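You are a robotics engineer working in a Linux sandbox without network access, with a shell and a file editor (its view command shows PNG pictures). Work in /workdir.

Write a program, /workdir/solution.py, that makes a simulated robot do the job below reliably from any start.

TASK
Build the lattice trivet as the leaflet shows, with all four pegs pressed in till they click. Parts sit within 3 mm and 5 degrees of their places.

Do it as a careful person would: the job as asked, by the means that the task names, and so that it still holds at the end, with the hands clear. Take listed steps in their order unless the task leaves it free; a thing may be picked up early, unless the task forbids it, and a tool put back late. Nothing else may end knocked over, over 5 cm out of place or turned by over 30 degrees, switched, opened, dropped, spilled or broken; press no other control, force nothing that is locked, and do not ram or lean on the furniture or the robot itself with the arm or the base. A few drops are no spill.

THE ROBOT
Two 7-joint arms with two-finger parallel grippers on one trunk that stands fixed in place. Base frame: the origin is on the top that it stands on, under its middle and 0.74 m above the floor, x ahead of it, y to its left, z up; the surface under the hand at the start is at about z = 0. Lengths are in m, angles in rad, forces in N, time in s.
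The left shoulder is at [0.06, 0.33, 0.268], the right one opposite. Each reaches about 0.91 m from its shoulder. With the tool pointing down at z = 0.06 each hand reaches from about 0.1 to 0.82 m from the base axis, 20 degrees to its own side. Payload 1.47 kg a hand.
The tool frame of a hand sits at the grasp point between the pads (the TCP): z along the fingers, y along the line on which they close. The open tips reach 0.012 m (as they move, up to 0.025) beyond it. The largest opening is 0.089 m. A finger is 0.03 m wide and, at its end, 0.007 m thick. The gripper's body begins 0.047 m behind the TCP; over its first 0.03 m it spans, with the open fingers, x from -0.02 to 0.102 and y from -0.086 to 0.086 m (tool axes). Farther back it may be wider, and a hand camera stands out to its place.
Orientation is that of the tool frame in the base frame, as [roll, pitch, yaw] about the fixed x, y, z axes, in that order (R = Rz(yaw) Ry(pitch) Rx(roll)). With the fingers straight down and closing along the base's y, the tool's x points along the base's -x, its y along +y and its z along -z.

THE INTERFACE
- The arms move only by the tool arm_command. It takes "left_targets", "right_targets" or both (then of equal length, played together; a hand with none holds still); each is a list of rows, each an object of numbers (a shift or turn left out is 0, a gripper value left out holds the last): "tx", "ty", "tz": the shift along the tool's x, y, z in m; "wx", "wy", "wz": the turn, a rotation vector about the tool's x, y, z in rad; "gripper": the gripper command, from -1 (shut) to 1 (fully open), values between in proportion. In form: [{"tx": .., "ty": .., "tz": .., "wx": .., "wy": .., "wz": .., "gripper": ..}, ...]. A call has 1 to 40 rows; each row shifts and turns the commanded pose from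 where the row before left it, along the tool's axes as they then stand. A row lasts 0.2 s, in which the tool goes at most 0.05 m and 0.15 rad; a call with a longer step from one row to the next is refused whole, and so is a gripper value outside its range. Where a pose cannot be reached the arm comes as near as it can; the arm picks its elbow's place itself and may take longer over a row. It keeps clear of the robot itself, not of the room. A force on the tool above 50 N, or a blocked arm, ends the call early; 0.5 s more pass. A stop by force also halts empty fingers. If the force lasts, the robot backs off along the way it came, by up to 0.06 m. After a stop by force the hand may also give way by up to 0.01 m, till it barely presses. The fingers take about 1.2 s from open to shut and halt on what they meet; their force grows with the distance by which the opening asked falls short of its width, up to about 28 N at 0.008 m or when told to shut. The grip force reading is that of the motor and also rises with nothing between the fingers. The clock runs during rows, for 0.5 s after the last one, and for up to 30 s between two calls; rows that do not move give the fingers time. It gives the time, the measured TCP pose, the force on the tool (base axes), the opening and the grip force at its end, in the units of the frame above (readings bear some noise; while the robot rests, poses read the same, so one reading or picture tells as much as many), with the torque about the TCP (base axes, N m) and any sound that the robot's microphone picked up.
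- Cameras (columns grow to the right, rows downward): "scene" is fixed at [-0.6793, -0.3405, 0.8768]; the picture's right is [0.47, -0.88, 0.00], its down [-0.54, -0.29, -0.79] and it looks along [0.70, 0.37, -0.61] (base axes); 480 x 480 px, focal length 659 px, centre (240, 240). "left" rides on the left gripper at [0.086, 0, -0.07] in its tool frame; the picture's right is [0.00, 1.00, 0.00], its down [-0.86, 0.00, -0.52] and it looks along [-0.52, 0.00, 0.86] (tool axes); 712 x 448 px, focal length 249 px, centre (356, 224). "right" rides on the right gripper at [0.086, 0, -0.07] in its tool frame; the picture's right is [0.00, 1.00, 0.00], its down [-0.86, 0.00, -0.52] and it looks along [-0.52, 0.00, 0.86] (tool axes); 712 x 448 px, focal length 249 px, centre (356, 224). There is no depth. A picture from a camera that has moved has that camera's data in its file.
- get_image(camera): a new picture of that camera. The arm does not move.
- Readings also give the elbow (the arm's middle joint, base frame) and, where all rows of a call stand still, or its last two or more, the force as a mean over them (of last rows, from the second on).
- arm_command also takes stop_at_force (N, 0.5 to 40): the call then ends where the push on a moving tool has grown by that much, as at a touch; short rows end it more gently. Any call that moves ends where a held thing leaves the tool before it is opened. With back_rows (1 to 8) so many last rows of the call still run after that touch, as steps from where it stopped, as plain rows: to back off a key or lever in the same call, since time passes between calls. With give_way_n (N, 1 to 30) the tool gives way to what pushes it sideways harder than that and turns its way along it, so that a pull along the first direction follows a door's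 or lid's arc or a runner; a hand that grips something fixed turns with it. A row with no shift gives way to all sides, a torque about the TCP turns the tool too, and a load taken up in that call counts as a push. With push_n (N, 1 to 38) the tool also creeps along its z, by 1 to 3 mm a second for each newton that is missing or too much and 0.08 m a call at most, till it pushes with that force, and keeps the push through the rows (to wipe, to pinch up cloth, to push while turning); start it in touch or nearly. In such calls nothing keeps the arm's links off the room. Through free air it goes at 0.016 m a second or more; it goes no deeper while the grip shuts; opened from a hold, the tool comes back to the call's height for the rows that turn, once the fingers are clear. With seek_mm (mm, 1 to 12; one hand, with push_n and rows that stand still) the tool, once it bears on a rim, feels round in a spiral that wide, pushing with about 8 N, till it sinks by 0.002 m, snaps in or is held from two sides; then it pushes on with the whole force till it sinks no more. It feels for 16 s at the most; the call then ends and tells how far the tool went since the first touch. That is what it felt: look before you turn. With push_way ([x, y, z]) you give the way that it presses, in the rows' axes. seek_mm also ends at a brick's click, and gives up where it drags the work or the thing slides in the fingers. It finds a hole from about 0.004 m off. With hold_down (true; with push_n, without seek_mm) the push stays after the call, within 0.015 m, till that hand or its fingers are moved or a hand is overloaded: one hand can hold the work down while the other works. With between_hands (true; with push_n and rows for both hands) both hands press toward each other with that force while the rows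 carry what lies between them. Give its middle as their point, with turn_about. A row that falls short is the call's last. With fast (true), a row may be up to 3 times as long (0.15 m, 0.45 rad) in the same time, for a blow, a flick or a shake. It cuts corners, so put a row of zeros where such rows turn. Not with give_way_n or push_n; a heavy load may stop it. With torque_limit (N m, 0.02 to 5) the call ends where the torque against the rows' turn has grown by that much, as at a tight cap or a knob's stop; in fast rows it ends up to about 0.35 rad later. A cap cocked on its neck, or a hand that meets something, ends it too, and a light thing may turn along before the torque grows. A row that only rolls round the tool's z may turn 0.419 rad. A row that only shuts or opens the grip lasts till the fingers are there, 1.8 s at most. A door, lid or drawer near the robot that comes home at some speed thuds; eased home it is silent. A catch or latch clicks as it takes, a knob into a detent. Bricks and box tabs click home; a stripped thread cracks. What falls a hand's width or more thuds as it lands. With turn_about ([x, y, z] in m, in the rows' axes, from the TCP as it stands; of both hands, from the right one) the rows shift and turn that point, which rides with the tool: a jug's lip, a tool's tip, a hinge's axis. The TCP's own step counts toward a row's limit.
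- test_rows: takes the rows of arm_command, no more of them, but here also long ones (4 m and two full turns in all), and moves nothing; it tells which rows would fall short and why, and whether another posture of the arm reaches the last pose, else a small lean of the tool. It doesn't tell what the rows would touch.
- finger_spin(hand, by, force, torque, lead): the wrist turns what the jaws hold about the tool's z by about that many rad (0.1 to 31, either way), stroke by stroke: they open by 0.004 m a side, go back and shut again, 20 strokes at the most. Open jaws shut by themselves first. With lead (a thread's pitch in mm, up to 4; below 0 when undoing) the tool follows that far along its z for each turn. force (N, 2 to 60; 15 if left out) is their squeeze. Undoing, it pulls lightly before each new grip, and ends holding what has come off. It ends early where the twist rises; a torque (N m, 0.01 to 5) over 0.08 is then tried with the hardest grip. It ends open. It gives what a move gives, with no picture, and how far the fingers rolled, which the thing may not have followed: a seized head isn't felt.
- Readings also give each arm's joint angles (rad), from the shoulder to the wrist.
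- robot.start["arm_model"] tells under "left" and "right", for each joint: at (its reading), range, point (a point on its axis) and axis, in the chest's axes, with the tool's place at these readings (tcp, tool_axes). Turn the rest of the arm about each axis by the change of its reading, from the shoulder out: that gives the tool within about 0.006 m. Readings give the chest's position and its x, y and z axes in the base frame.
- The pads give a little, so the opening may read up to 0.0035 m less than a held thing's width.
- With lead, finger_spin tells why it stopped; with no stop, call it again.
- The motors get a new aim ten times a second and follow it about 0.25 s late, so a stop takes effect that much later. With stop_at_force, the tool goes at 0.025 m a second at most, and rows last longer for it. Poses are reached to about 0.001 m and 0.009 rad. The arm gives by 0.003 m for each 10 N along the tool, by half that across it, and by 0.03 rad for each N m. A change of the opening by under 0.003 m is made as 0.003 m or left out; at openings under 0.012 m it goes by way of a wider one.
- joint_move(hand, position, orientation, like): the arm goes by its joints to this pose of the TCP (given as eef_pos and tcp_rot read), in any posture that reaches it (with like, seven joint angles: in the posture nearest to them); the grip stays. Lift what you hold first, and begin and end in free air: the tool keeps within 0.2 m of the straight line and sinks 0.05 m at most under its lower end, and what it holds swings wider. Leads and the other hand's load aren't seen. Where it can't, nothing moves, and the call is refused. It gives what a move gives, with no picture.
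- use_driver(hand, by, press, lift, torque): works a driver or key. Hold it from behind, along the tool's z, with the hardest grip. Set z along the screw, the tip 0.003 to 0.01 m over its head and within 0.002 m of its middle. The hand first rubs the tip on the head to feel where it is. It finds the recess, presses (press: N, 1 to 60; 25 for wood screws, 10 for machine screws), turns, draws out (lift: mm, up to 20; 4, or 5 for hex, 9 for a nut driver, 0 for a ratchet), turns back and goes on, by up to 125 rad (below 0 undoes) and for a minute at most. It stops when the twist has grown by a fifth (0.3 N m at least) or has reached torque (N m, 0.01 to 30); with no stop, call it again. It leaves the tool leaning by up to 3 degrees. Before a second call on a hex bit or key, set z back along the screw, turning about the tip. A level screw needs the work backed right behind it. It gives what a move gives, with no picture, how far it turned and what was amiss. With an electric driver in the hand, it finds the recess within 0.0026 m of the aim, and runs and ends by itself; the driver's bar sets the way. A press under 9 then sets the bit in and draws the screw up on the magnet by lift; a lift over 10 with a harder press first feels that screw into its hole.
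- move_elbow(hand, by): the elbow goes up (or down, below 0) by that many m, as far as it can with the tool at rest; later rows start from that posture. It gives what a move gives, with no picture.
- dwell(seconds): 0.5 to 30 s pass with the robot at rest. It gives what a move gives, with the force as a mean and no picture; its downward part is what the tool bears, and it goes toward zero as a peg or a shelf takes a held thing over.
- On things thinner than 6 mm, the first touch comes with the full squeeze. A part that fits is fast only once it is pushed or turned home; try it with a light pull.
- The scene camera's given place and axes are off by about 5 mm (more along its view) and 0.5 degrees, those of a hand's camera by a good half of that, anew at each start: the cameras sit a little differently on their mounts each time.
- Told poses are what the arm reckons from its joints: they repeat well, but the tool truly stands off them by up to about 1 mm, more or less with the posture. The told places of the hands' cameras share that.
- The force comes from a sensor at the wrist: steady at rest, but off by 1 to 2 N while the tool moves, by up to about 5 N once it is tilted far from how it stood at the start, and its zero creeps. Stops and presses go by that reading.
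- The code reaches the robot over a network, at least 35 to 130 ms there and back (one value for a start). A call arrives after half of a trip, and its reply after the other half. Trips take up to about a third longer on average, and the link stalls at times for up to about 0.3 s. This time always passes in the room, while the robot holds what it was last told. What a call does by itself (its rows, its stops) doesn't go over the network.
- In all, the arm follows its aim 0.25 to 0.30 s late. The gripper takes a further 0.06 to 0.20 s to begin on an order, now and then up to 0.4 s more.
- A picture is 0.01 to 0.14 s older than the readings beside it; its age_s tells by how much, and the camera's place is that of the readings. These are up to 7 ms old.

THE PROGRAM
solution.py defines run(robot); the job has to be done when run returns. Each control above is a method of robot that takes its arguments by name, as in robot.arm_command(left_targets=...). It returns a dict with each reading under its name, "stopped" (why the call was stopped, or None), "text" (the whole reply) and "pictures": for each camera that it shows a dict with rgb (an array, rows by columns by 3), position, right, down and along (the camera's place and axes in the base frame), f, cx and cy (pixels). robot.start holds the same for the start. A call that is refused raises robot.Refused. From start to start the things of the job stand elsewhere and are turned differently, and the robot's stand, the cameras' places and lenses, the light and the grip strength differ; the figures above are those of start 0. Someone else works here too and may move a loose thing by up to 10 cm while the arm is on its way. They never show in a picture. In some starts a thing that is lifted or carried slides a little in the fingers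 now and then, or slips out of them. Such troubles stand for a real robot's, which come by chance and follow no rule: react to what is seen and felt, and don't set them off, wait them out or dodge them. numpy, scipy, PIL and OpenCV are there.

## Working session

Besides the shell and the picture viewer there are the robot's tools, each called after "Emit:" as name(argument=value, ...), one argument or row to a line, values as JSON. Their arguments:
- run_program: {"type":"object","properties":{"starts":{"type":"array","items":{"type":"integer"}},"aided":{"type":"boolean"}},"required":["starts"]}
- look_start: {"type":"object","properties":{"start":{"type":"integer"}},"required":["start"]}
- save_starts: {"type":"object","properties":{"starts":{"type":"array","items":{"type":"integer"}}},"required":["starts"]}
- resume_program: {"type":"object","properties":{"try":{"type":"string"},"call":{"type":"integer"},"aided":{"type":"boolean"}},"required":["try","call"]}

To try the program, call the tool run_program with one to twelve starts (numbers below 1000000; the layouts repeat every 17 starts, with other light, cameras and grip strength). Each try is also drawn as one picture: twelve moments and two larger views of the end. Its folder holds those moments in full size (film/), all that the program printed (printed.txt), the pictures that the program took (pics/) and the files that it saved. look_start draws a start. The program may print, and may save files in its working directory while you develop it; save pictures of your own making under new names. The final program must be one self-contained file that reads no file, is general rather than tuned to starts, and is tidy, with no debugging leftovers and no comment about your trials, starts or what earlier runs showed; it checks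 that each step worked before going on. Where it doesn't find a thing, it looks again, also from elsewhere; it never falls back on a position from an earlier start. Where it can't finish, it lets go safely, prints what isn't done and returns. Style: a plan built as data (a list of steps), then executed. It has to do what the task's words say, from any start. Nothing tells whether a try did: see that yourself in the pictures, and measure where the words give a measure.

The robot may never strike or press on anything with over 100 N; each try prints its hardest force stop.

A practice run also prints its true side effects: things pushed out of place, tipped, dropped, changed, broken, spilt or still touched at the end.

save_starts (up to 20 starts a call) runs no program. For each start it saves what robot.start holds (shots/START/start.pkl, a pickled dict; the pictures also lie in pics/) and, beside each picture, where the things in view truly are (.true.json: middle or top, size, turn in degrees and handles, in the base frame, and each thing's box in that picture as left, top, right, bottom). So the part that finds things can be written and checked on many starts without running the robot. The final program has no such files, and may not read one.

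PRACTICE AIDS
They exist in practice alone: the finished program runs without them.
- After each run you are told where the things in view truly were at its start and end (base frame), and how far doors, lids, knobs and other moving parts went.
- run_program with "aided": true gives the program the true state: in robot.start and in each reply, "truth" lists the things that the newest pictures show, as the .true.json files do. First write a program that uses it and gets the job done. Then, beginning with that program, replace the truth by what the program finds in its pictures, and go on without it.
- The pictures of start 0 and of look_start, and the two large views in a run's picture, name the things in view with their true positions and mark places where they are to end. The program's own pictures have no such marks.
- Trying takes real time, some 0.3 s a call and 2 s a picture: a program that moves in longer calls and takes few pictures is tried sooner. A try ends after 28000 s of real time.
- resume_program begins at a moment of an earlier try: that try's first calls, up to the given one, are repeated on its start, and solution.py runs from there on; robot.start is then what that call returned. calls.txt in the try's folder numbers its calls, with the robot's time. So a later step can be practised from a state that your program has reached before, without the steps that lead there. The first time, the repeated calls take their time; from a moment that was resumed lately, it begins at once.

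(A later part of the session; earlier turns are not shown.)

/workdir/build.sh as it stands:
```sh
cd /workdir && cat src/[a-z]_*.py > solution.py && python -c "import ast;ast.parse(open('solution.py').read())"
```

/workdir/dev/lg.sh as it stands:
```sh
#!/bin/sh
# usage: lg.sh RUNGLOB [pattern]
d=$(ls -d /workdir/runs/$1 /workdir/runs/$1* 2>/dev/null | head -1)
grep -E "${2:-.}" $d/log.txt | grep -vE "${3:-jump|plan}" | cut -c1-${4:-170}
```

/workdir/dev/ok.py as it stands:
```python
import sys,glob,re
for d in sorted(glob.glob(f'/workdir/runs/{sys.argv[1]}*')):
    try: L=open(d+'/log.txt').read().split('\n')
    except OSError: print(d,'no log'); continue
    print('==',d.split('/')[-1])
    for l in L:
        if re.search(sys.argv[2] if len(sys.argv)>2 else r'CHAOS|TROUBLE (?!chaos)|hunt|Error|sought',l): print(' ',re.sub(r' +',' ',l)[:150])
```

Emit:
run_program(
  starts=[17,18,19,21,23,25,26,29],
  aided=true,
)

```text
start 17: the program ran to its end; ended at 3041 s after 1855 calls; force stops 0; side effects: none; picture: runs/032_start17/film.png
truly, at the start (base frame, m): trivet frame middle [0.303, 0.162, 0.013], turned -138.0 degrees; dark slat middle [0.516, 0.17, 0.01], turned -47.0 degrees; pale slat middle [0.271, -0.001, 0.01], turned -49.0 degrees; dark slat middle [0.486, 0.256, 0.01], turned -50.0 degrees; pale slat middle [0.138, 0.049, 0.01], turned -45.0 degrees; dark slat middle [0.518, 0.296, 0.01], turned -47.0 degrees; pale slat middle [0.244, -0.115, 0.01], turned -37.0 degrees; dark slat middle [0.503, 0.383, 0.01], turned -54.0 degrees; pale slat middle [0.18, -0.13, 0.01], turned -33.0 degrees; keeper bar middle [0.54, 0.444, 0.005], turned -44.0 degrees; keeper bar middle [0.081, -0.166, 0.005], turned -68.0 degrees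; black peg middle [0.46, 0.095, 0.019], turned -142.0 degrees; black peg middle [0.421, 0.065, 0.019], turned -142.0 degrees; black peg middle [0.382, 0.034, 0.019], turned -142.0 degrees; black peg middle [0.342, 0.003, 0.019], turned -142.0 degrees; lattice trivet leaflet middle [0.553, -0.078, 0.133], turned -135.0 degrees
truly, at the end (base frame, m): trivet frame middle [0.303, 0.165, 0.013], turned -138.0 degrees; dark slat middle [0.336, 0.129, 0.016], turned 42.0 degrees; pale slat middle [0.268, 0.132, 0.016], turned -48.0 degrees; dark slat middle [0.314, 0.153, 0.016], turned 42.0 degrees; pale slat middle [0.316, 0.175, 0.016], turned 132.0 degrees; dark slat middle [0.293, 0.177, 0.016], turned -138.0 degrees; pale slat middle [0.292, 0.154, 0.016], turned 132.0 degrees; dark slat middle [0.271, 0.2, 0.016], turned -138.0 degrees; pale slat middle [0.34, 0.197, 0.016], turned -48.0 degrees; keeper bar middle [0.361, 0.101, 0.021], turned 42.0 degrees; keeper bar middle [0.246, 0.229, 0.021], turned -138.0 degrees; black peg middle [0.434, 0.128, 0.008], turned 150.0 degrees; black peg middle [0.182, 0.171, 0.027], turned -138.0 degrees; black peg middle [0.298, 0.043, 0.027], turned -138.0 degrees; black peg middle [0.425, 0.159, 0.027], turned 147.0 degrees; lattice trivet leaflet middle [0.553, -0.078, 0.133], turned -135.0 degrees
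lay dark slat 1: the right arm stopped (right hand): the held thing left the tool; the commanded pose is now the measured one
lay dark slat 4: the left arm stopped (left hand): the held thing left the tool; the commanded pose is now the measured one
lay keeper 1: chaos
lay keeper 1: chaos
lay keeper 2: chaos
start peg 1: chaos
start peg 2: chaos
start peg 3: chaos
start peg 3: chaos
start peg 4: the fingers did not close on the part
clear up: no hand can carry the part
clear up: no hand can carry the part
clear up: no hand can carry the part
clear up: no hand can carry the part
clear up: no hand can carry the part
Not done: clear up, start peg 4, press in peg 1, press in peg 2, press in peg 3, press in peg 4, check the trivet, stand back
real 4411 views 374

start 18: the simulator could not run this start; take another

start 19: the program ran to its end; ended at 2240 s after 1493 calls; force stops 0; side effects: none; picture: runs/032_start19/film.png
truly, at the start (base frame, m): trivet frame middle [0.262, 0.12, 0.013], turned -121.0 degrees; dark slat middle [0.442, 0.159, 0.01], turned -56.0 degrees; pale slat middle [0.171, -0.013, 0.01], turned -40.0 degrees; dark slat middle [0.364, 0.31, 0.01], turned -46.0 degrees; pale slat middle [0.14, -0.052, 0.01], turned -49.0 degrees; dark slat middle [0.497, 0.235, 0.01], turned -46.0 degrees; pale slat middle [0.12, -0.096, 0.01], turned -42.0 degrees; dark slat middle [0.415, 0.377, 0.01], turned -50.0 degrees; pale slat middle [0.087, -0.134, 0.01], turned -56.0 degrees; keeper bar middle [0.613, 0.285, 0.005], turned -68.0 degrees; keeper bar middle [-0.01, -0.129, 0.005], turned -57.0 degrees; black peg middle [0.39, -0.033, 0.019], turned -140.0 degrees; black peg middle [0.351, -0.065, 0.019], turned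 -140.0 degrees; black peg middle [0.313, -0.096, 0.019], turned -140.0 degrees; black peg middle [0.274, -0.128, 0.019], turned -140.0 degrees; lattice trivet leaflet middle [0.529, -0.131, 0.133], turned -133.0 degrees
truly, at the end (base frame, m): trivet frame middle [0.285, 0.107, 0.013], turned -128.0 degrees; dark slat middle [0.323, 0.077, 0.016], turned -128.0 degrees; pale slat middle [0.255, 0.069, 0.016], turned -38.0 degrees; dark slat middle [0.298, 0.097, 0.016], turned -128.0 degrees; pale slat middle [0.275, 0.094, 0.016], turned -38.0 degrees; dark slat middle [0.273, 0.117, 0.016], turned -128.0 degrees; pale slat middle [0.295, 0.12, 0.016], turned -38.0 degrees; dark slat middle [0.247, 0.137, 0.016], turned -128.0 degrees; pale slat middle [0.315, 0.145, 0.016], turned -38.0 degrees; keeper bar middle [0.353, 0.054, 0.021], turned -128.0 degrees; keeper bar middle [0.218, 0.161, 0.021], turned -128.0 degrees; black peg middle [0.299, -0.014, 0.021], turned -128.0 degrees; black peg middle [0.271, 0.228, 0.021], turned -128.0 degrees; black peg middle [0.164, 0.093, 0.021], turned -128.0 degrees; black peg middle [0.406, 0.121, 0.021], turned 82.0 degrees; lattice trivet leaflet middle [0.529, -0.131, 0.133], turned -133.0 degrees
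lay pale slat 4: chaos
lay keeper 1: chaos
lay keeper 2: chaos
start peg 2: chaos
clear up: the part is not where it was
start peg 3: chaos
real 3671 views 243

start 21: the program ran to its end; ended at 2037 s after 1449 calls; force stops 0; side effects: none; picture: runs/032_start21/film.png
truly, at the start (base frame, m): trivet frame middle [0.275, 0.1, 0.013], turned -118.0 degrees; dark slat middle [0.392, 0.219, 0.01], turned -51.0 degrees; pale slat middle [0.176, -0.009, 0.01], turned -43.0 degrees; dark slat middle [0.434, 0.25, 0.01], turned -47.0 degrees; pale slat middle [0.188, -0.088, 0.01], turned -36.0 degrees; dark slat middle [0.438, 0.298, 0.01], turned -52.0 degrees; pale slat middle [0.121, -0.094, 0.01], turned -40.0 degrees; dark slat middle [0.464, 0.335, 0.01], turned -49.0 degrees; pale slat middle [0.108, -0.13, 0.01], turned -45.0 degrees; keeper bar middle [0.589, 0.332, 0.005], turned -67.0 degrees; keeper bar middle [0.098, -0.218, 0.005], turned -68.0 degrees; black peg middle [0.493, 0.089, 0.019], turned -135.0 degrees; black peg middle [0.457, 0.054, 0.019], turned -135.0 degrees; black peg middle [0.421, 0.018, 0.019], turned -135.0 degrees; black peg middle [0.386, -0.017, 0.019], turned -135.0 degrees; lattice trivet leaflet middle [0.558, -0.06, 0.133], turned -133.0 degrees
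truly, at the end (base frame, m): trivet frame middle [0.277, 0.103, 0.013], turned -117.0 degrees; dark slat middle [0.235, 0.125, 0.016], turned -117.0 degrees; pale slat middle [0.299, 0.146, 0.016], turned 153.0 degrees; dark slat middle [0.263, 0.11, 0.016], turned -117.0 degrees; pale slat middle [0.284, 0.117, 0.016], turned 153.0 degrees; dark slat middle [0.291, 0.095, 0.016], turned -117.0 degrees; pale slat middle [0.27, 0.089, 0.016], turned -27.0 degrees; dark slat middle [0.32, 0.081, 0.016], turned -117.0 degrees; pale slat middle [0.255, 0.06, 0.016], turned -27.0 degrees; keeper bar middle [0.2, 0.142, 0.021], turned -117.0 degrees; keeper bar middle [0.354, 0.064, 0.021], turned 63.0 degrees; black peg middle [0.161, 0.066, 0.021], turned 137.0 degrees; black peg middle [0.314, -0.013, 0.021], turned -163.0 degrees; black peg middle [0.24, 0.219, 0.021], turned -117.0 degrees; black peg middle [0.393, 0.14, 0.021], turned -104.0 degrees
lay dark slat 3: chaos
lay dark slat 4: chaos
lay dark slat 4: chaos
start peg 2: chaos
start peg 2: chaos
start peg 3: chaos
real 3421 views 227

start 23: the simulator could not run this start; take another

start 25: the program ran to its end; ended at 886 s after 784 calls; force stops 0; side effects: none; picture: runs/032_start25/film.png
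truly, at the start (base frame, m): trivet frame middle [0.27, 0.091, 0.013], turned -122.0 degrees; dark slat middle [0.331, 0.252, 0.01], turned -32.0 degrees; pale slat middle [0.175, -0.018, 0.01], turned -46.0 degrees; dark slat middle [0.405, 0.274, 0.01], turned -48.0 degrees; pale slat middle [0.148, -0.049, 0.01], turned -45.0 degrees; dark slat middle [0.495, 0.253, 0.01], turned -44.0 degrees; pale slat middle [0.115, -0.09, 0.01], turned -44.0 degrees; dark slat middle [0.537, 0.261, 0.01], turned -42.0 degrees; pale slat middle [0.101, -0.161, 0.01], turned -39.0 degrees; keeper bar middle [0.636, 0.249, 0.005], turned -32.0 degrees; keeper bar middle [0.064, -0.218, 0.005], turned -47.0 degrees; black peg middle [0.406, -0.021, 0.019], turned -132.0 degrees; black peg middle [0.372, -0.058, 0.019], turned -132.0 degrees; black peg middle [0.339, -0.095, 0.019], turned -132.0 degrees; black peg middle [0.305, -0.132, 0.019], turned -132.0 degrees; lattice trivet leaflet middle [0.521, -0.15, 0.133], turned -135.0 degrees
truly, at the end (base frame, m): trivet frame middle [0.274, 0.089, 0.013], turned -122.0 degrees; dark slat middle [0.315, 0.064, 0.016], turned -122.0 degrees; pale slat middle [0.249, 0.049, 0.016], turned -32.0 degrees; dark slat middle [0.288, 0.081, 0.016], turned -122.0 degrees; pale slat middle [0.266, 0.076, 0.016], turned -32.0 degrees; dark slat middle [0.261, 0.098, 0.016], turned -122.0 degrees; pale slat middle [0.283, 0.103, 0.016], turned -32.0 degrees; dark slat middle [0.234, 0.115, 0.016], turned 58.0 degrees; pale slat middle [0.3, 0.13, 0.016], turned -32.0 degrees; keeper bar middle [0.347, 0.044, 0.021], turned -122.0 degrees; keeper bar middle [0.201, 0.134, 0.021], turned -122.0 degrees; black peg middle [0.302, -0.029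, 0.021], turned -121.0 degrees; black peg middle [0.156, 0.061, 0.021], turned -122.0 degrees; black peg middle [0.246, 0.208, 0.021], turned -121.0 degrees; black peg middle [0.392, 0.117, 0.021], turned -121.0 degrees; lattice trivet leaflet middle [0.521, -0.15, 0.133], turned -135.0 degrees
real 1237 views 98

start 26: the program ran to its end; ended at 2073 s after 1305 calls; force stops 0; side effects: none; picture: runs/032_start26/film.png
truly, at the start (base frame, m): trivet frame middle [0.263, 0.107, 0.013], turned -127.0 degrees; dark slat middle [0.339, 0.242, 0.01], turned -30.0 degrees; pale slat middle [0.183, -0.014, 0.01], turned -38.0 degrees; dark slat middle [0.485, 0.179, 0.01], turned -39.0 degrees; pale slat middle [0.146, -0.037, 0.01], turned -47.0 degrees; dark slat middle [0.464, 0.256, 0.01], turned -48.0 degrees; pale slat middle [0.121, -0.102, 0.01], turned -44.0 degrees; dark slat middle [0.449, 0.355, 0.01], turned -48.0 degrees; pale slat middle [0.093, -0.125, 0.01], turned -43.0 degrees; keeper bar middle [0.583, 0.341, 0.005], turned -23.0 degrees; keeper bar middle [-0.01, -0.097, 0.005], turned -44.0 degrees; black peg middle [0.391, -0.015, 0.019], turned -137.0 degrees; black peg middle [0.354, -0.049, 0.019], turned -137.0 degrees; black peg middle [0.317, -0.083, 0.019], turned -137.0 degrees; black peg middle [0.281, -0.117, 0.019], turned -137.0 degrees; lattice trivet leaflet middle [0.552, -0.087, 0.133], turned -140.0 degrees
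truly, at the end (base frame, m): trivet frame middle [0.267, 0.115, 0.013], turned -126.0 degrees; dark slat middle [0.229, 0.143, 0.016], turned -127.0 degrees; pale slat middle [0.296, 0.153, 0.016], turned 143.0 degrees; dark slat middle [0.255, 0.124, 0.016], turned -127.0 degrees; pale slat middle [0.277, 0.128, 0.016], turned 143.0 degrees; dark slat middle [0.28, 0.106, 0.016], turned -127.0 degrees; pale slat middle [0.258, 0.102, 0.016], turned -37.0 degrees; dark slat middle [0.306, 0.086, 0.016], turned 54.0 degrees; pale slat middle [0.239, 0.076, 0.016], turned -37.0 degrees; keeper bar middle [0.198, 0.166, 0.021], turned 54.0 degrees; keeper bar middle [0.336, 0.063, 0.021], turned -127.0 degrees; black peg middle [0.249, 0.235, 0.027], turned -126.0 degrees; black peg middle [0.147, 0.097, 0.028], turned -81.0 degrees; black peg middle [0.281, -0.031, 0.008], turned -131.0 degrees; black peg middle [0.388, 0.133, 0.026], turned -82.0 degrees; lattice trivet leaflet middle [0.552, -0.087, 0.133], turned -140.0 degrees
lay dark slat 1: the right arm stopped in row 7 (right hand): the held thing left the tool; the commanded pose is now the measured one
lay dark slat 4: the left arm stopped (left hand): the held thing left the tool; the commanded pose is now the measured one
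lay keeper 2: there is no free spot for the part
start peg 1: chaos
clear up: the fingers met something beside the part
clear up: the fingers met something beside the part
start peg 4: chaos
clear up: no hand can carry the part
clear up: no hand can carry the part
clear up: no hand can carry the part
clear up: no hand can carry the part
clear up: no hand can carry the part
Not done: clear up, start peg 4, press in peg 1, press in peg 2, press in peg 3, press in peg 4, check the trivet, stand back
real 3454 views 238

start 29: the program did not end by itself; ended at 1189 s after 594 calls; force stops 0; side effects: none; picture: runs/032_start29/film.png
truly, at the start (base frame, m): trivet frame middle [0.207, 0.187, 0.013], turned -90.0 degrees; dark slat middle [0.233, 0.355, 0.01], turned -14.0 degrees; pale slat middle [0.201, 0.059, 0.01], turned 3.0 degrees; dark slat middle [0.2, 0.429, 0.01], turned -4.0 degrees; pale slat middle [0.199, 0.02, 0.01], turned -3.0 degrees; dark slat middle [0.175, 0.473, 0.01], turned -4.0 degrees; pale slat middle [0.178, -0.02, 0.01], turned 4.0 degrees; dark slat middle [0.193, 0.503, 0.01], turned 0.0 degrees; pale slat middle [0.168, -0.067, 0.01], turned -2.0 degrees; keeper bar middle [0.126, 0.573, 0.005], turned -24.0 degrees; keeper bar middle [0.108, -0.153, 0.005], turned -25.0 degrees; black peg middle [0.356, 0.193, 0.019], turned -84.0 degrees; black peg middle [0.361, 0.143, 0.019], turned -84.0 degrees; black peg middle [0.366, 0.093, 0.019], turned -84.0 degrees; black peg middle [0.371, 0.044, 0.019], turned -84.0 degrees; lattice trivet leaflet middle [0.507, 0.225, 0.133], turned -88.0 degrees
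truly, at the end (base frame, m): trivet frame middle [0.207, 0.187, 0.013], turned -90.0 degrees; dark slat middle [0.233, 0.355, 0.01], turned -14.0 degrees; pale slat middle [0.291, -0.141, 0.01], turned 60.0 degrees; dark slat middle [0.2, 0.429, 0.01], turned -4.0 degrees; pale slat middle [0.35, -0.11, 0.01], turned -121.0 degrees; dark slat middle [0.175, 0.473, 0.01], turned -4.0 degrees; pale slat middle [0.261, 0.01, 0.01], turned -30.0 degrees; dark slat middle [0.193, 0.503, 0.01], turned 0.0 degrees; pale slat middle [0.168, -0.067, 0.01], turned -2.0 degrees; keeper bar middle [0.126, 0.573, 0.005], turned -24.0 degrees; keeper bar middle [0.108, -0.153, 0.005], turned -25.0 degrees; black peg middle [0.356, 0.194, 0.019], turned -85.0 degrees; black peg middle [0.373, 0.083, 0.032], turned -139.0 degrees; black peg middle [0.365, 0.093, 0.019], turned -85.0 degrees; black peg middle [0.369, 0.045, 0.019], turned -82.0 degrees; lattice trivet leaflet middle [0.507, 0.225, 0.133], turned -88.0 degrees
make room for the slats: there is no free spot for the part
make room for the slats: there is no free spot for the part
make room for the slats: there is no free spot for the part
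clear up: the left arm fell short
```

```bash
cd /workdir; ls runs/032_start29 runs/032_start18 2>&1 | head -12; tail -3 runs/032_start29/calls.txt; cat runs/032_start29/printed.txt | tail -3; python dev/ok.py 032 | cut -c1-120 | awk '/hunt/{if(p){p=0; print; next} p=1; l=$0; next} {if(p){print l " (only)"; p=0} print}' | head -90
```

```text
runs/032_start18:
pics
printed.txt
solution.py

runs/032_start29:
calls.txt
film
film.png
pics
printed.txt
solution.py
592 1187.9 s joint_move
593 1189.0 s dwell
594 1189.2 s get_image
make room for the slats: there is no free spot for the part
make room for the slats: there is no free spot for the part
clear up: the left arm fell short
== 032_start17
  [16|83] TROUBLE the right arm stopped (right hand): the held thing left the tool; the commanded pose is now the measur
  [31|133] hunt dark 0.8225 0 [505.75 165.67 10.41] 0.9685 T[-0. 0. -0.] tilt 0
  [48|282] TROUBLE the left arm stopped (left hand): the held thing left the tool; the commanded pose is now the measure
  [63|332] hunt dark 0.7877 0 [462.2 255.71 10.35] 1.063 T[ 0. 0. -0.] tilt 0
  [90|589] CHAOS keeper 0.05832 -12.89 [531.06 425.91 53.38]
  [105|642] hunt keeper 0.9505 0 [527.11 417.23 5.3 ] 1.025 T[ 0. -0. -0.] tilt 0
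  [107|659] CHAOS keeper 0.1978 18.72 [498.96 362.69 53.75]
  [122|712] hunt keeper 0.9623 0 [479. 323.35 5.6 ] 0.5847 T[-0. 1. -1.] tilt 180
  [132|797] CHAOS keeper 0.7083 11.21 [250.49 155.81 54.03]
  [147|848] hunt keeper 0.8714 0 [249.86 156.32 31.76] 0.7403 T[ 0. 0. -1.] tilt 0
  [157|936] CHAOS peg 0.2065 1.211 [416.16 96.81 63.76]
  [172|987] hunt peg 0.8632 0 [417.02 96.94 15.71] 0.1507 
  [190|1047] hunt peg 0.9224 0 [416.85 96.93 15.75] 0.1151 
  [197|1106] CHAOS peg 0.08879 4.787 [334.15 11.32 72.28]
  [212|1157] hunt peg 0.9632 0 [333.84 11.62 33.61] 0.3718 T[-0. 0. -1.] tilt 0
  [230|1217] hunt peg 0.8884 0 [416.75 96.79 15.56] 0.6118 T[-0. -0. -1.] tilt 0
  [240|1300] CHAOS peg 0.9072 28.2 [420.52 140.6 77.4 ]
  [255|1352] hunt peg 0.8916 0 [441.12 117.08 14.11] 121.1 T[1. 0. 1.] tilt 121
  [273|1412] hunt peg 0.9038 0 [416.75 96.69 15.55] 0.0659 T[-0. -0. -1.] tilt 0
  [281|1487] CHAOS peg 0.02074 27.01 [342.68 6.07 77.68]
  [296|1540] hunt peg 0.7119 0 [396.29 45.83 25.72] 92.29 T[-0. 0. -1.] tilt 90
  [314|1600] hunt peg 0.8427 0 [417.09 96.9 15.75] 0.2517 T[ 0. 0. -1.] tilt 0
  [323|1684] TROUBLE the fingers did not close on the part
  [338|1734] hunt peg 0.7247 0 [434.51 127.82 8.26] 91.38 T[ 0. 1. -0.] tilt 90
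  [338|1734] TROUBLE no hand can carry the part
  [347|1765] TROUBLE no hand can carry the part
  [356|1795] TROUBLE no hand can carry the part
  [365|1824] TROUBLE no hand can carry the part
  [374|1854] TROUBLE no hand can carry the part
/workdir/runs/032_start18 no log
== 032_start19
  [53|407] CHAOS pale 0.6383 9.263 [232.39 45.55 59.15]
  [68|459] hunt pale 0.8217 0 [242.97 53.3 26.5 ] 2.216 T[-1. -0. -0.] tilt 0
  [78|547] CHAOS keeper 0.7495 18.8 [413.64 111.98 54.42]
  [93|598] hunt keeper 0.93 0 [439.28 102.53 7.46] 2.515 T[-1. -0. -2.] tilt 180
  [103|689] CHAOS keeper 0.2501 26.78 [220.26 -26.77 53.63]
  [118|740] hunt keeper 0.9003 0 [221.5 -25. 20.77] 10.28 T[-0. 2. 0.] tilt 12
  [133|868] CHAOS peg 0.7676 15.7 [183.41 41.46 70.63]
  [148|919] hunt peg 0.8354 0 [158.35 36.07 7.08] 82.65 T[ 1. -0. -1.] tilt 77
  [155|977] TROUBLE the part is not where it was
  [170|1027] hunt peg 0.7694 0 [229.42 -6.24 6.78] 76.67 T[ 1. -1. 0.] tilt 77
  [188|1086] hunt peg 0.7005 0 [351.39 -63.91 19.7 ] 1.204 T[ 1. 1. -1.] tilt 0
  [201|1209] CHAOS peg 0.7411 13.2 [368.44 50.39 77.81]
  [216|1262] hunt peg 0.8166 0 [383.38 57.09 7.48] 76.05 T[ 1. -1. -1.] tilt 76
== 032_start21
  [26|176] CHAOS dark 1.044 -18.77 [289.76 94.85 59.09]
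  [41|227] hunt dark 0.8331 1 [293.73 92.81 29.86] 33.44 T[-1. -1. -0.] tilt 56
  [54|346] CHAOS dark 0.2817 8.628 [434.34 267.34 59.18]
  [69|398] hunt dark 0.8688 3 [454.14 275.74 5.33] 1.333 T[ 1. 1. -0.] tilt 90
  [77|464] CHAOS dark 0.7833 9.045 [322.58 111.69 59.35]
  [92|515] hunt dark 0.7783 3 [334.19 111.56 28.14] 4.978 T[ 0. 1. -1.] tilt 89
  [143|952] CHAOS peg 0.7314 -2.716 [389.18 99.95 74.35]
  [158|1009] hunt peg 0.9013 0 [411.39 110.55 5.9 ] 75.65 T[ 0. -0. 1.] tilt 77
  [163|1058] CHAOS peg 0.7658 -28.14 [389.8 101.57 75.9 ]
  [178|1110] hunt peg 0.9539 0 [449.46 196.27 6.55] 75.71 T[ 0. -0. -1.] tilt 76
  [188|1196] CHAOS peg 0.7696 -6.85 [237.98 65.14 79.65]
  [203|1248] hunt peg 0.7599 0 [238.3 64.04 40.72] 0.238 T[-0. -0. 0.] tilt 0
/workdir/runs/032_start23 no log
== 032_start25
== 032_start26
  [18|96] TROUBLE the right arm stopped in row 7 (right hand): the held thing left the tool; the commanded pose is now t
  [33|145] hunt dark 0.6887 0 [226.06 136.01 16.39] 0.1066 T[-1. -1. -0.] tilt 0
  [46|260] TROUBLE the left arm stopped (left hand): the held thing left the tool; the commanded pose is now the measure
  [61|309] hunt dark 0.8479 3 [531.75 291.26 5.57] 1.044 T[-1. -0. -1.] tilt 90
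  [102|677] TROUBLE there is no free spot for the part
  [120|781] CHAOS peg 0.2511 6.072 [270.79 -27.18 63.89]
  [135|832] hunt peg 0.9578 0 [202.76 4.5 7.51] 76.55 T[ 1. 1. -0.] tilt 77
  [136|842] TROUBLE the fingers met something beside the part
  [151|892] hunt peg 0.8878 0 [202.91 4.96 6.8 ] 78.01 T[ 1. 0. -0.] tilt 77
  [152|908] TROUBLE the fingers met something beside the part
  [167|958] hunt peg 0.9425 0 [202.71 4.43 7. ] 77 T[ 1. 1. -0.] tilt 77
  [187|1133] CHAOS peg 0.502 16.63 [302.68 -45.29 74.79]
  [202|1184] hunt peg 0.797 0 [281.29 -30.74 8.97] 91.41 T[1. 0. 0.] tilt 90
  [202|1184] TROUBLE no hand can carry the part
  [211|1216] TROUBLE no hand can carry the part
  [220|1245] TROUBLE no hand can carry the part
  [229|1274] TROUBLE no hand can carry the part
  [238|1303] TROUBLE no hand can carry the part
/workdir/runs/032_start29 no log
```

```bash
cd /workdir && cat runs/032_start18/printed.txt | head; ls runs/032_start18/pics | wc -l; df -h /workdir | tail -1; du -sh runs; free -m | head -2; (dmesg 2>/dev/null | tail -3); cat /sys/fs/cgroup/memory.events 2>/dev/null; sh dev/lg.sh 032_start26 '.' 'frame|borne|in place|press|entered|refind|stray|jump' 200 | sed -n '/lay keeper 2/,/recover7/p' | cut -c1-200 | head -60
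```

```text
calibrate the right hand: the frame is not where it was
lay dark slat 3: the part has turned in the fingers
lay dark slat 3: chaos
lay dark slat 4: chaos
lay dark slat 4: the part has turned in the fingers
lay dark slat 4: the part has turned in the fingers
lay keeper 1: chaos
392
/dev/vda        252G  9.9G   72G  13% /
8.3G	runs
               total        used        free      shared  buff/cache   available
Mem:            3984         358        3468          13         393        3625
[100|639] STEP lay keeper 2
[100|639] plan [(7.7, 'r', 0, 0, False), (8.3, 'l', -32, 0, False), (8.5, 'l', 0, 0, False), (8.9, 'l', 32, 0, False)]
[101|648] see keeper 0.9401 [18.4  -1.11  0.23  0.08 -5.72 -0.7 ] -0.002602
[101|653] grip 17.2 [ 0.48 -0.24 -0.25 -0.59  0.   -1.  ]
[102|656] held (0.94, 188) [-0.13  0.47  0.02  0.08 -0.88  4.  ] 17.2 T[-1. -0.  0.] tilt 0
[102|657] no way right 0.0004478 [0.33 0.06 0.05]
[102|658] no way right 0.2433 [0.33 0.06 0.05]
[102|660] refused it found no way there; nothing moved
[102|662] refused it found no way there; nothing moved
[102|663] no way right 0.0004485 [0.44 0.13 0.03]
[102|664] no way right 0.0002612 [0.44 0.13 0.03]
[102|665] no way right 0.0004844 [0.44 0.13 0.03]
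[102|666] no way right 0.04182 [0.44 0.13 0.03]
[102|667] no way right 0.0003702 [0.44 0.13 0.03]
[102|668] no way right 0.0006798 [0.44 0.13 0.03]
[102|669] no way right 0.0004607 [0.47 0.13 0.03]
[102|670] no way right 0.0002789 [0.47 0.13 0.03]
[102|671] no way right 0.000517 [0.47 0.13 0.03]
[102|672] no way right 0.02149 [0.47 0.13 0.03]
[102|673] no way right 0.0001506 [0.5  0.1  0.03]
[102|674] no way right 0.002693 [0.5  0.1  0.03]
[102|676] refused it found no way there; nothing moved
[102|677] no way right 0.09976 [ 0.17 -0.08  0.03]
[102|677] TROUBLE there is no free spot for the part
[102|677] STEP recover2
[104|687] held (0.95, 188) [-0.07  0.02  0.01  0.07 -0.63 -0.55] 17.2 T[ 0.  0. -1.] tilt 0
[104|690] put away [ 0.25  0.34  0.13 -1.91 -0.2  -4.33] [-0.2 -0.8  0.2]
[113|722] found True {} []
[113|722] STEP clear up3
[113|722] STEP lay keeper 2
[113|722] plan [(2.9, 'l', 0, 0, False), (3.4, 'r', 0, 0, False), (3.5, 'l', 0, 0, False), (3.8, 'r', 0, 0, False)]
[114|730] see keeper 0.8889 [ 1.56  0.6   0.7  -0.05 -0.59 -1.68] 0.1295
[114|735] grip 17.2 [ 0.02 -0.26  0.28  1.59 -0.   -0.76]
[115|738] held (0.87, 193) [ 0.18  0.38  0.06  0.14 -3.5   4.07] 17.2 T[-0. -1. -0.] tilt 0
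[116|744] held (0.81, 193) [-0.02  0.04  0.17  0.12  1.74  0.86] 17.2 T[ 0. -0.  0.] tilt 1
[117|747] held (0.84, 193) [-0.04  0.02 -0.07  0.08 -1.16  0.56] 17.2 T[-0.  0. -0.] tilt 0
[118|760] STEP start peg 1
[118|760] plan [(0.5, 'r', 0, 0, False), (0.5, 'r', 0, 0, False), (0.5, 'r', 0, 0, False), (0.6, 'r', 0, 0, False)]
[119|771] see peg 1 [ 0.49  1.08 -0.   -0.01 -0.   -0.  ] 4.067
[119|776] grip 14.8 [ 0.23  0.14 -0.26 -0.59 -3.   -1.02]
[120|779] held (0.92, 52) [ 0.11  0.11 -0.05 -1.54 -0.16 -0.  ] 14.8 T[-0. -0.  0.] tilt 1
[120|781] CHAOS peg 0.2511 6.072 [270.79 -27.18  63.89]
[120|783] TROUBLE chaos
[120|783] STEP recover3
[132|823] hunt peg 0.969 0 [202.96   4.07   6.74] 74.86 T[ 1.  1. -0.] tilt 77
[135|832] hunt peg 0.9578 0 [202.76   4.5    7.51] 76.55 T[ 1.  1. -0.] tilt 77
[135|832] found True {} ['peg']
[135|832] STEP clear up4
[135|832] plan [(2.6, 'l', -22, 45, True), (3.3, 'r', -22, 45, True), (5.6, 'l', -23, 80, True), (5.6, 'l', -21, 80, True)]
[136|838] see peg 0.6697 [ -0.06   0.12   0.93 -10.92  -1.98  -0.01] 4.292
[136|842] TROUBLE the fingers met something beside the part
[136|842] STEP recover4
[148|883] hunt peg 0.9231 0 [202.5    5.1    7.13] 75.01 T[1. 0. 0.] tilt 77
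[151|892] hunt peg 0.8878 0 [202.91   4.96   6.8 ] 78.01 T[ 1.  0. -0.] tilt 77
[151|892] found True {} ['peg']
[151|892] STEP clear up5
[151|892] plan [(1.1, 'r', -18, 25, True), (1.3, 'r', -21, 35, True), (1.3, 'l', -18, 25, True), (2.3, 'r', -22, 45, True)]
[152|900] see peg 0.8316 [-0.1   0.17  0.2  -9.63 -0.39  0.  ] 3.82
[152|908] TROUBLE the fingers met something beside the part
[152|908] STEP recover5
```

```bash
cd /workdir && sh build.sh; wc -l src/*.py solution.py && cat src/a_geometry.py
```

```text
   240 src/a_geometry.py
   238 src/b_vision.py
   177 src/c_finding.py
   130 src/c_strays.py
   156 src/d_kinematics.py
   161 src/e_arm.py
   926 src/f_job.py
    95 src/z_dev.py
  2123 solution.py
  4246 total
"""Builds the lattice trivet: dark slats, pale slats, keeper bars, then four pegs pressed home."""
import contextlib
import functools
import itertools
import operator
from dataclasses import dataclass, replace

import cv2
import numpy as np
from scipy.optimize import least_squares
from scipy.spatial.transform import Rotation

MM = 1e-3
DEG = np.pi / 180
HANDS = ("left", "right")
inv = np.linalg.inv
first = operator.itemgetter(0)


# ---------------------------------------------------------------- poses (4 x 4 matrices)

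def pose_of(place=(0, 0, 0), axes=np.eye(3)):
    pose = np.eye(4)
    pose[:3, :3], pose[:3, 3] = axes, place
    return pose


def turn(axis, angle):
    """Rotation matrices about x (0), y (1) or z (2), for one angle or an array of them."""
    angle = np.asarray(angle, float)
    i, j = (axis + 1) % 3, (axis + 2) % 3
    axes = np.zeros(angle.shape + (3, 3))
    axes[..., axis, axis] = 1
    axes[..., i, i] = axes[..., j, j] = np.cos(angle)
    axes[..., j, i], axes[..., i, j] = np.sin(angle), -np.sin(angle)
    return axes


def shift(x=0.0, y=0.0, z=0.0):
    return pose_of((x, y, z))


def spin(axis, angle):
    return pose_of(axes=turn(axis, angle))


def flat(x, y, z, yaw):
    return pose_of((x, y, z), turn(2, yaw))


def twist(step):
    return pose_of(step[:3], Rotation.from_rotvec(step[3:]).as_matrix())


def step_of(pose):
    return np.r_[pose[:3, 3], Rotation.from_matrix(pose[:3, :3]).as_rotvec()]


def apply(pose, points):
    return points @ pose[:3, :3].T + pose[:3, 3]


def wrap(angle):
    return (angle + np.pi) % (2 * np.pi) - np.pi


def yaw_of(pose):
    return np.arctan2(pose[1, 0], pose[0, 0])


def at_height(pose, z):
    return shift(z=z - pose[2, 3]) @ pose


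def upright(pose):
    """The pose with its z axis set plumb."""
    return flat(*pose[:3, 3], yaw_of(pose)) @ (np.eye(4) if pose[2, 2] > 0 else spin(0, np.pi))


def apart(one, other):
    return np.linalg.norm(one[:2, 3] - other[:2, 3])


DOWN = pose_of(axes=np.diag([-1.0, 1.0, -1.0]))


def tool_pose(x, y, z, yaw, tilt=0.0):
    """Fingers down, the hand camera facing yaw; a tilt makes it look more steeply down."""
    return flat(x, y, z, yaw) @ spin(1, tilt) @ DOWN


# ---------------------------------------------------------------- shapes

def box(x0, x1, y0, y1, z0, z1):
    """A box from its bounds in mm, as its lowest and highest corner in m."""
    return np.sort([[x0, y0, z0], [x1, y1, z1]], axis=0) * MM


def corners(bounds):
    return np.array(list(itertools.product(*bounds.T)))


def grid_in(bounds, spacing):
    ticks = [np.linspace(a, b, int(np.ceil((b - a) / spacing)) + 1) for a, b in bounds.T]
    return np.array(list(itertools.product(*ticks)))


def box_distance(boxes, points):
    """Distance of each point from the nearest box, below zero inside."""
    out = np.abs(points[:, None] - boxes.mean(1)) - (boxes[:, 1] - boxes[:, 0]) / 2
    return (np.linalg.norm(np.maximum(out, 0), axis=2) + np.minimum(out.max(2), 0)).min(1)


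def behind(boxes, eye, points):
    """Which points the boxes hide from the eye."""
    ray = points - eye
    ray = np.where(np.abs(ray) < 1e-9, 1e-9, ray)[:, None]
    one, two = (boxes[:, 0] + 0.1 * MM - eye) / ray, (boxes[:, 1] - 0.1 * MM - eye) / ray
    enter, leave = np.minimum(one, two).max(2), np.maximum(one, two).min(2)
    return ((enter < leave) & (enter < 1) & (leave > 0)).any(1)


class Shape:
    """A union of boxes, with samples of its outer edges and of the rims (x, y, z, radius) of its holes."""
    black = False

    def __init__(self, boxes, rims=(), spacing=2 * MM, roll=0):
        self.boxes, self.roll = np.array(boxes), roll
        self.bounds = np.array([self.boxes[:, 0].min(0), self.boxes[:, 1].max(0)])
        self.size = self.bounds[1] - self.bounds[0]
        points, tangents, unit = [], [], np.eye(3)
        for bounds, a, i, j in itertools.product(self.boxes, range(3), (0, 1), (0, 1)):
            u, v = (a + 1) % 3, (a + 2) % 3
            count = max(1, int((bounds[1, a] - bounds[0, a]) / spacing))
            line = np.interp(np.arange(count) + 0.5, (0, count), bounds[:, a])[:, None] * unit[a]
            line += bounds[i, u] * unit[u] + bounds[j, v] * unit[v]
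            filled = sum(box_distance(self.boxes, line + (s * unit[u] + t * unit[v]) * 0.1 * MM) < 0
                         for s in (-1, 1) for t in (-1, 1))
            points.append(line[filled == 1])
            tangents.append(np.tile(unit[a], (len(points[-1]), 1)))
        ring = turn(2, np.arange(20) * np.pi / 10)
        for *middle, radius in rims:
            points.append((middle + radius * ring[:, :, 0]) * MM)
            tangents.append(ring[:, :, 1])
        self.points, self.tangents = np.vstack(points), np.vstack(tangents)

    def edges(self, eye):
        seen = ~behind(self.boxes, eye, self.points)
        return self.points[seen], self.tangents[seen]

    def hulls(self):
        return [corners(bounds) for bounds in self.boxes]

    def rolled(self, roll):
        """The shape as it lies after so many quarter turns about its length."""
        move = shift(z=self.size[2 - roll % 2] / 2) @ spin(0, roll * np.pi / 2) @ shift(z=-self.size[2] / 2)
        return Shape([np.sort(apply(move, bounds), axis=0) for bounds in self.boxes], roll=roll) if roll else self

    def balls(self, pose):
        """A row of balls (x, y, z, radius) that stands for the shape at a pose."""
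        radius, along = self.size[1:].min() / 2, self.size.argmax()
        ends = np.tile(self.bounds.mean(0), (2, 1))
        ends[:, 2] = radius
        ends[:, along] = self.bounds[:, along] + (radius, -radius)
        return np.c_[apply(pose, np.linspace(*ends, 6)), [radius] * 6]


class Turned(Shape):
    """A black thing whose outline is a stack of cylinders (radius, bottom, top in mm) about the z axis."""
    black = True

    def __init__(self, drums, height):
        super().__init__([box(-0.7 * r, 0.7 * r, -0.7 * r, 0.7 * r, low, high) for r, low, high in drums])
        self.drums = np.array(drums) * MM
        widest = max(drums)[0]
        self.bounds = box(-widest, widest, -widest, widest, 0, height)
        self.size = self.bounds[1] - self.bounds[0]
        self.points, self.tangents = self.edges(np.array([1.0, 0, 0.5]))

    def hulls(self):
        ring = turn(2, np.arange(24) * np.pi / 12)[:, :, 0]
        return [np.vstack([r * ring + (0, 0, z) for z in (low, high)]) for r, low, high in self.drums]

    def edges(self, eye):
        facing = np.arctan2(eye[1], eye[0])
        points, tangents = [], []
        for r, low, high in self.drums:
            ring = turn(2, facing + np.arange(32) * np.pi / 16)
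            for z in (low, high):
                points.append(r * ring[:, :, 0] + (0, 0, z))
                tangents.append(ring[:, :, 1])
            for side in np.array([-1, 1]) * np.arccos(min(1.0, r / np.hypot(*eye[:2]))):
                heights = np.arange(low + 0.5 * MM, high, MM)[:, None]
                points.append(r * turn(2, facing + side)[:, 0] + heights * (0, 0, 1))
                tangents.append(np.tile([0.0, 0, 1], (len(heights), 1)))
        points, tangents = np.vstack(points), np.vstack(tangents)
        ray = (eye - points) / np.linalg.norm(eye - points, axis=1, keepdims=True)
        way = points[:, None] + np.geomspace(0.5 * MM, 30 * MM, 20)[:, None] * ray[:, None]
        seen = np.ones(len(points), bool)
        for r, low, high in self.drums - (0.03 * MM, 0, 0):
            seen &= ~((np.hypot(way[..., 0], way[..., 1]) < r) & (way[..., 2] > low) & (way[..., 2] < high)).any(1)
        return points[seen], tangents[seen]


def teeth(half_length):
    """The spans (mm) that the four notches leave along a slat or a wall."""
    return np.r_[-half_length, (LANES[:, None] + (-4.9, 4.9)).ravel(), half_length].reshape(-1, 2)


def frame_boxes():
    for s in (-1, 1):
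        yield from (box(77 * s, 95 * s, -95, 95, 0, 6), box(-95, 95, 77 * s, 95 * s, 0, 6),
                    box(87 * s, 95 * s, -77, 77, 0, 26), box(-95, 95, 87 * s, 95 * s, 0, 16))
        for a, b in teeth(77):
            yield from (box(77 * s, 95 * s, a, b, 0, 26), box(a, b, 77 * s, 95 * s, 0, 16))
        for t in (-1, 1):
            yield box(77 * s, 95 * s, 77 * t, 95 * t, 0, 16)


# The kit, in mm. Each shape's origin is the middle of its underside, its x runs along it.
# The frame's high walls stand at its x ends.
LANES = np.array([-48, -16, 16, 48])
HOLE = 86
LEAN = 63 * DEG
FLOOR, LOW_WALL, TOP = 6 * MM, 16 * MM, 26 * MM
PEG_HEAD, PEG_IN_BLOCK = 24.5 * MM, 4 * MM
PEG_LYING = shift(z=2.6 * MM) @ spin(1, 77 * DEG)
BLOCK_HOLES = (-75, -25, 25, 75)
FRAME_HOLES = [(x, y, 16, 4) for x in (-HOLE, HOLE) for y in (-HOLE, HOLE)]
SHAPES = {
    "frame": Shape(list(frame_boxes()), FRAME_HOLES, 3 * MM),
    "dark": Shape([box(-86.6, 86.6, -4.5, 4.5, 0, 10)] + [box(a, b, -4.5, 4.5, 0, 20) for a, b in teeth(86.6)]),
    "pale": Shape([box(-76.6, 76.6, -4.5, 4.5, 10, 20)] + [box(a, b, -4.5, 4.5, 0, 10) for a, b in teeth(86.6)]),
    "keeper": Shape([box(-95, 95, -8.6, 8.6, 0, 10)], [(x, 0, 10, 4) for x in (-HOLE, HOLE)]),
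    "peg": Turned([(3.15, 2, 20), (7.6, 20, 28.5)], 30),
    "hole": Turned([(4, 0, 0)], 0),
    "block": Shape([box(-100, 100, -16, 16, 0, 18)], [(x, 0, 18, 4) for x in BLOCK_HOLES]),
    "leaflet": Shape([box(-230, 230, 0, 300, -40, 0)], spacing=20 * MM),
}
ROLLED = {kind: [SHAPES[kind].rolled(roll) for roll in range(count)] for kind, count in (("dark", 4), ("pale", 4), ("keeper", 2))}
```

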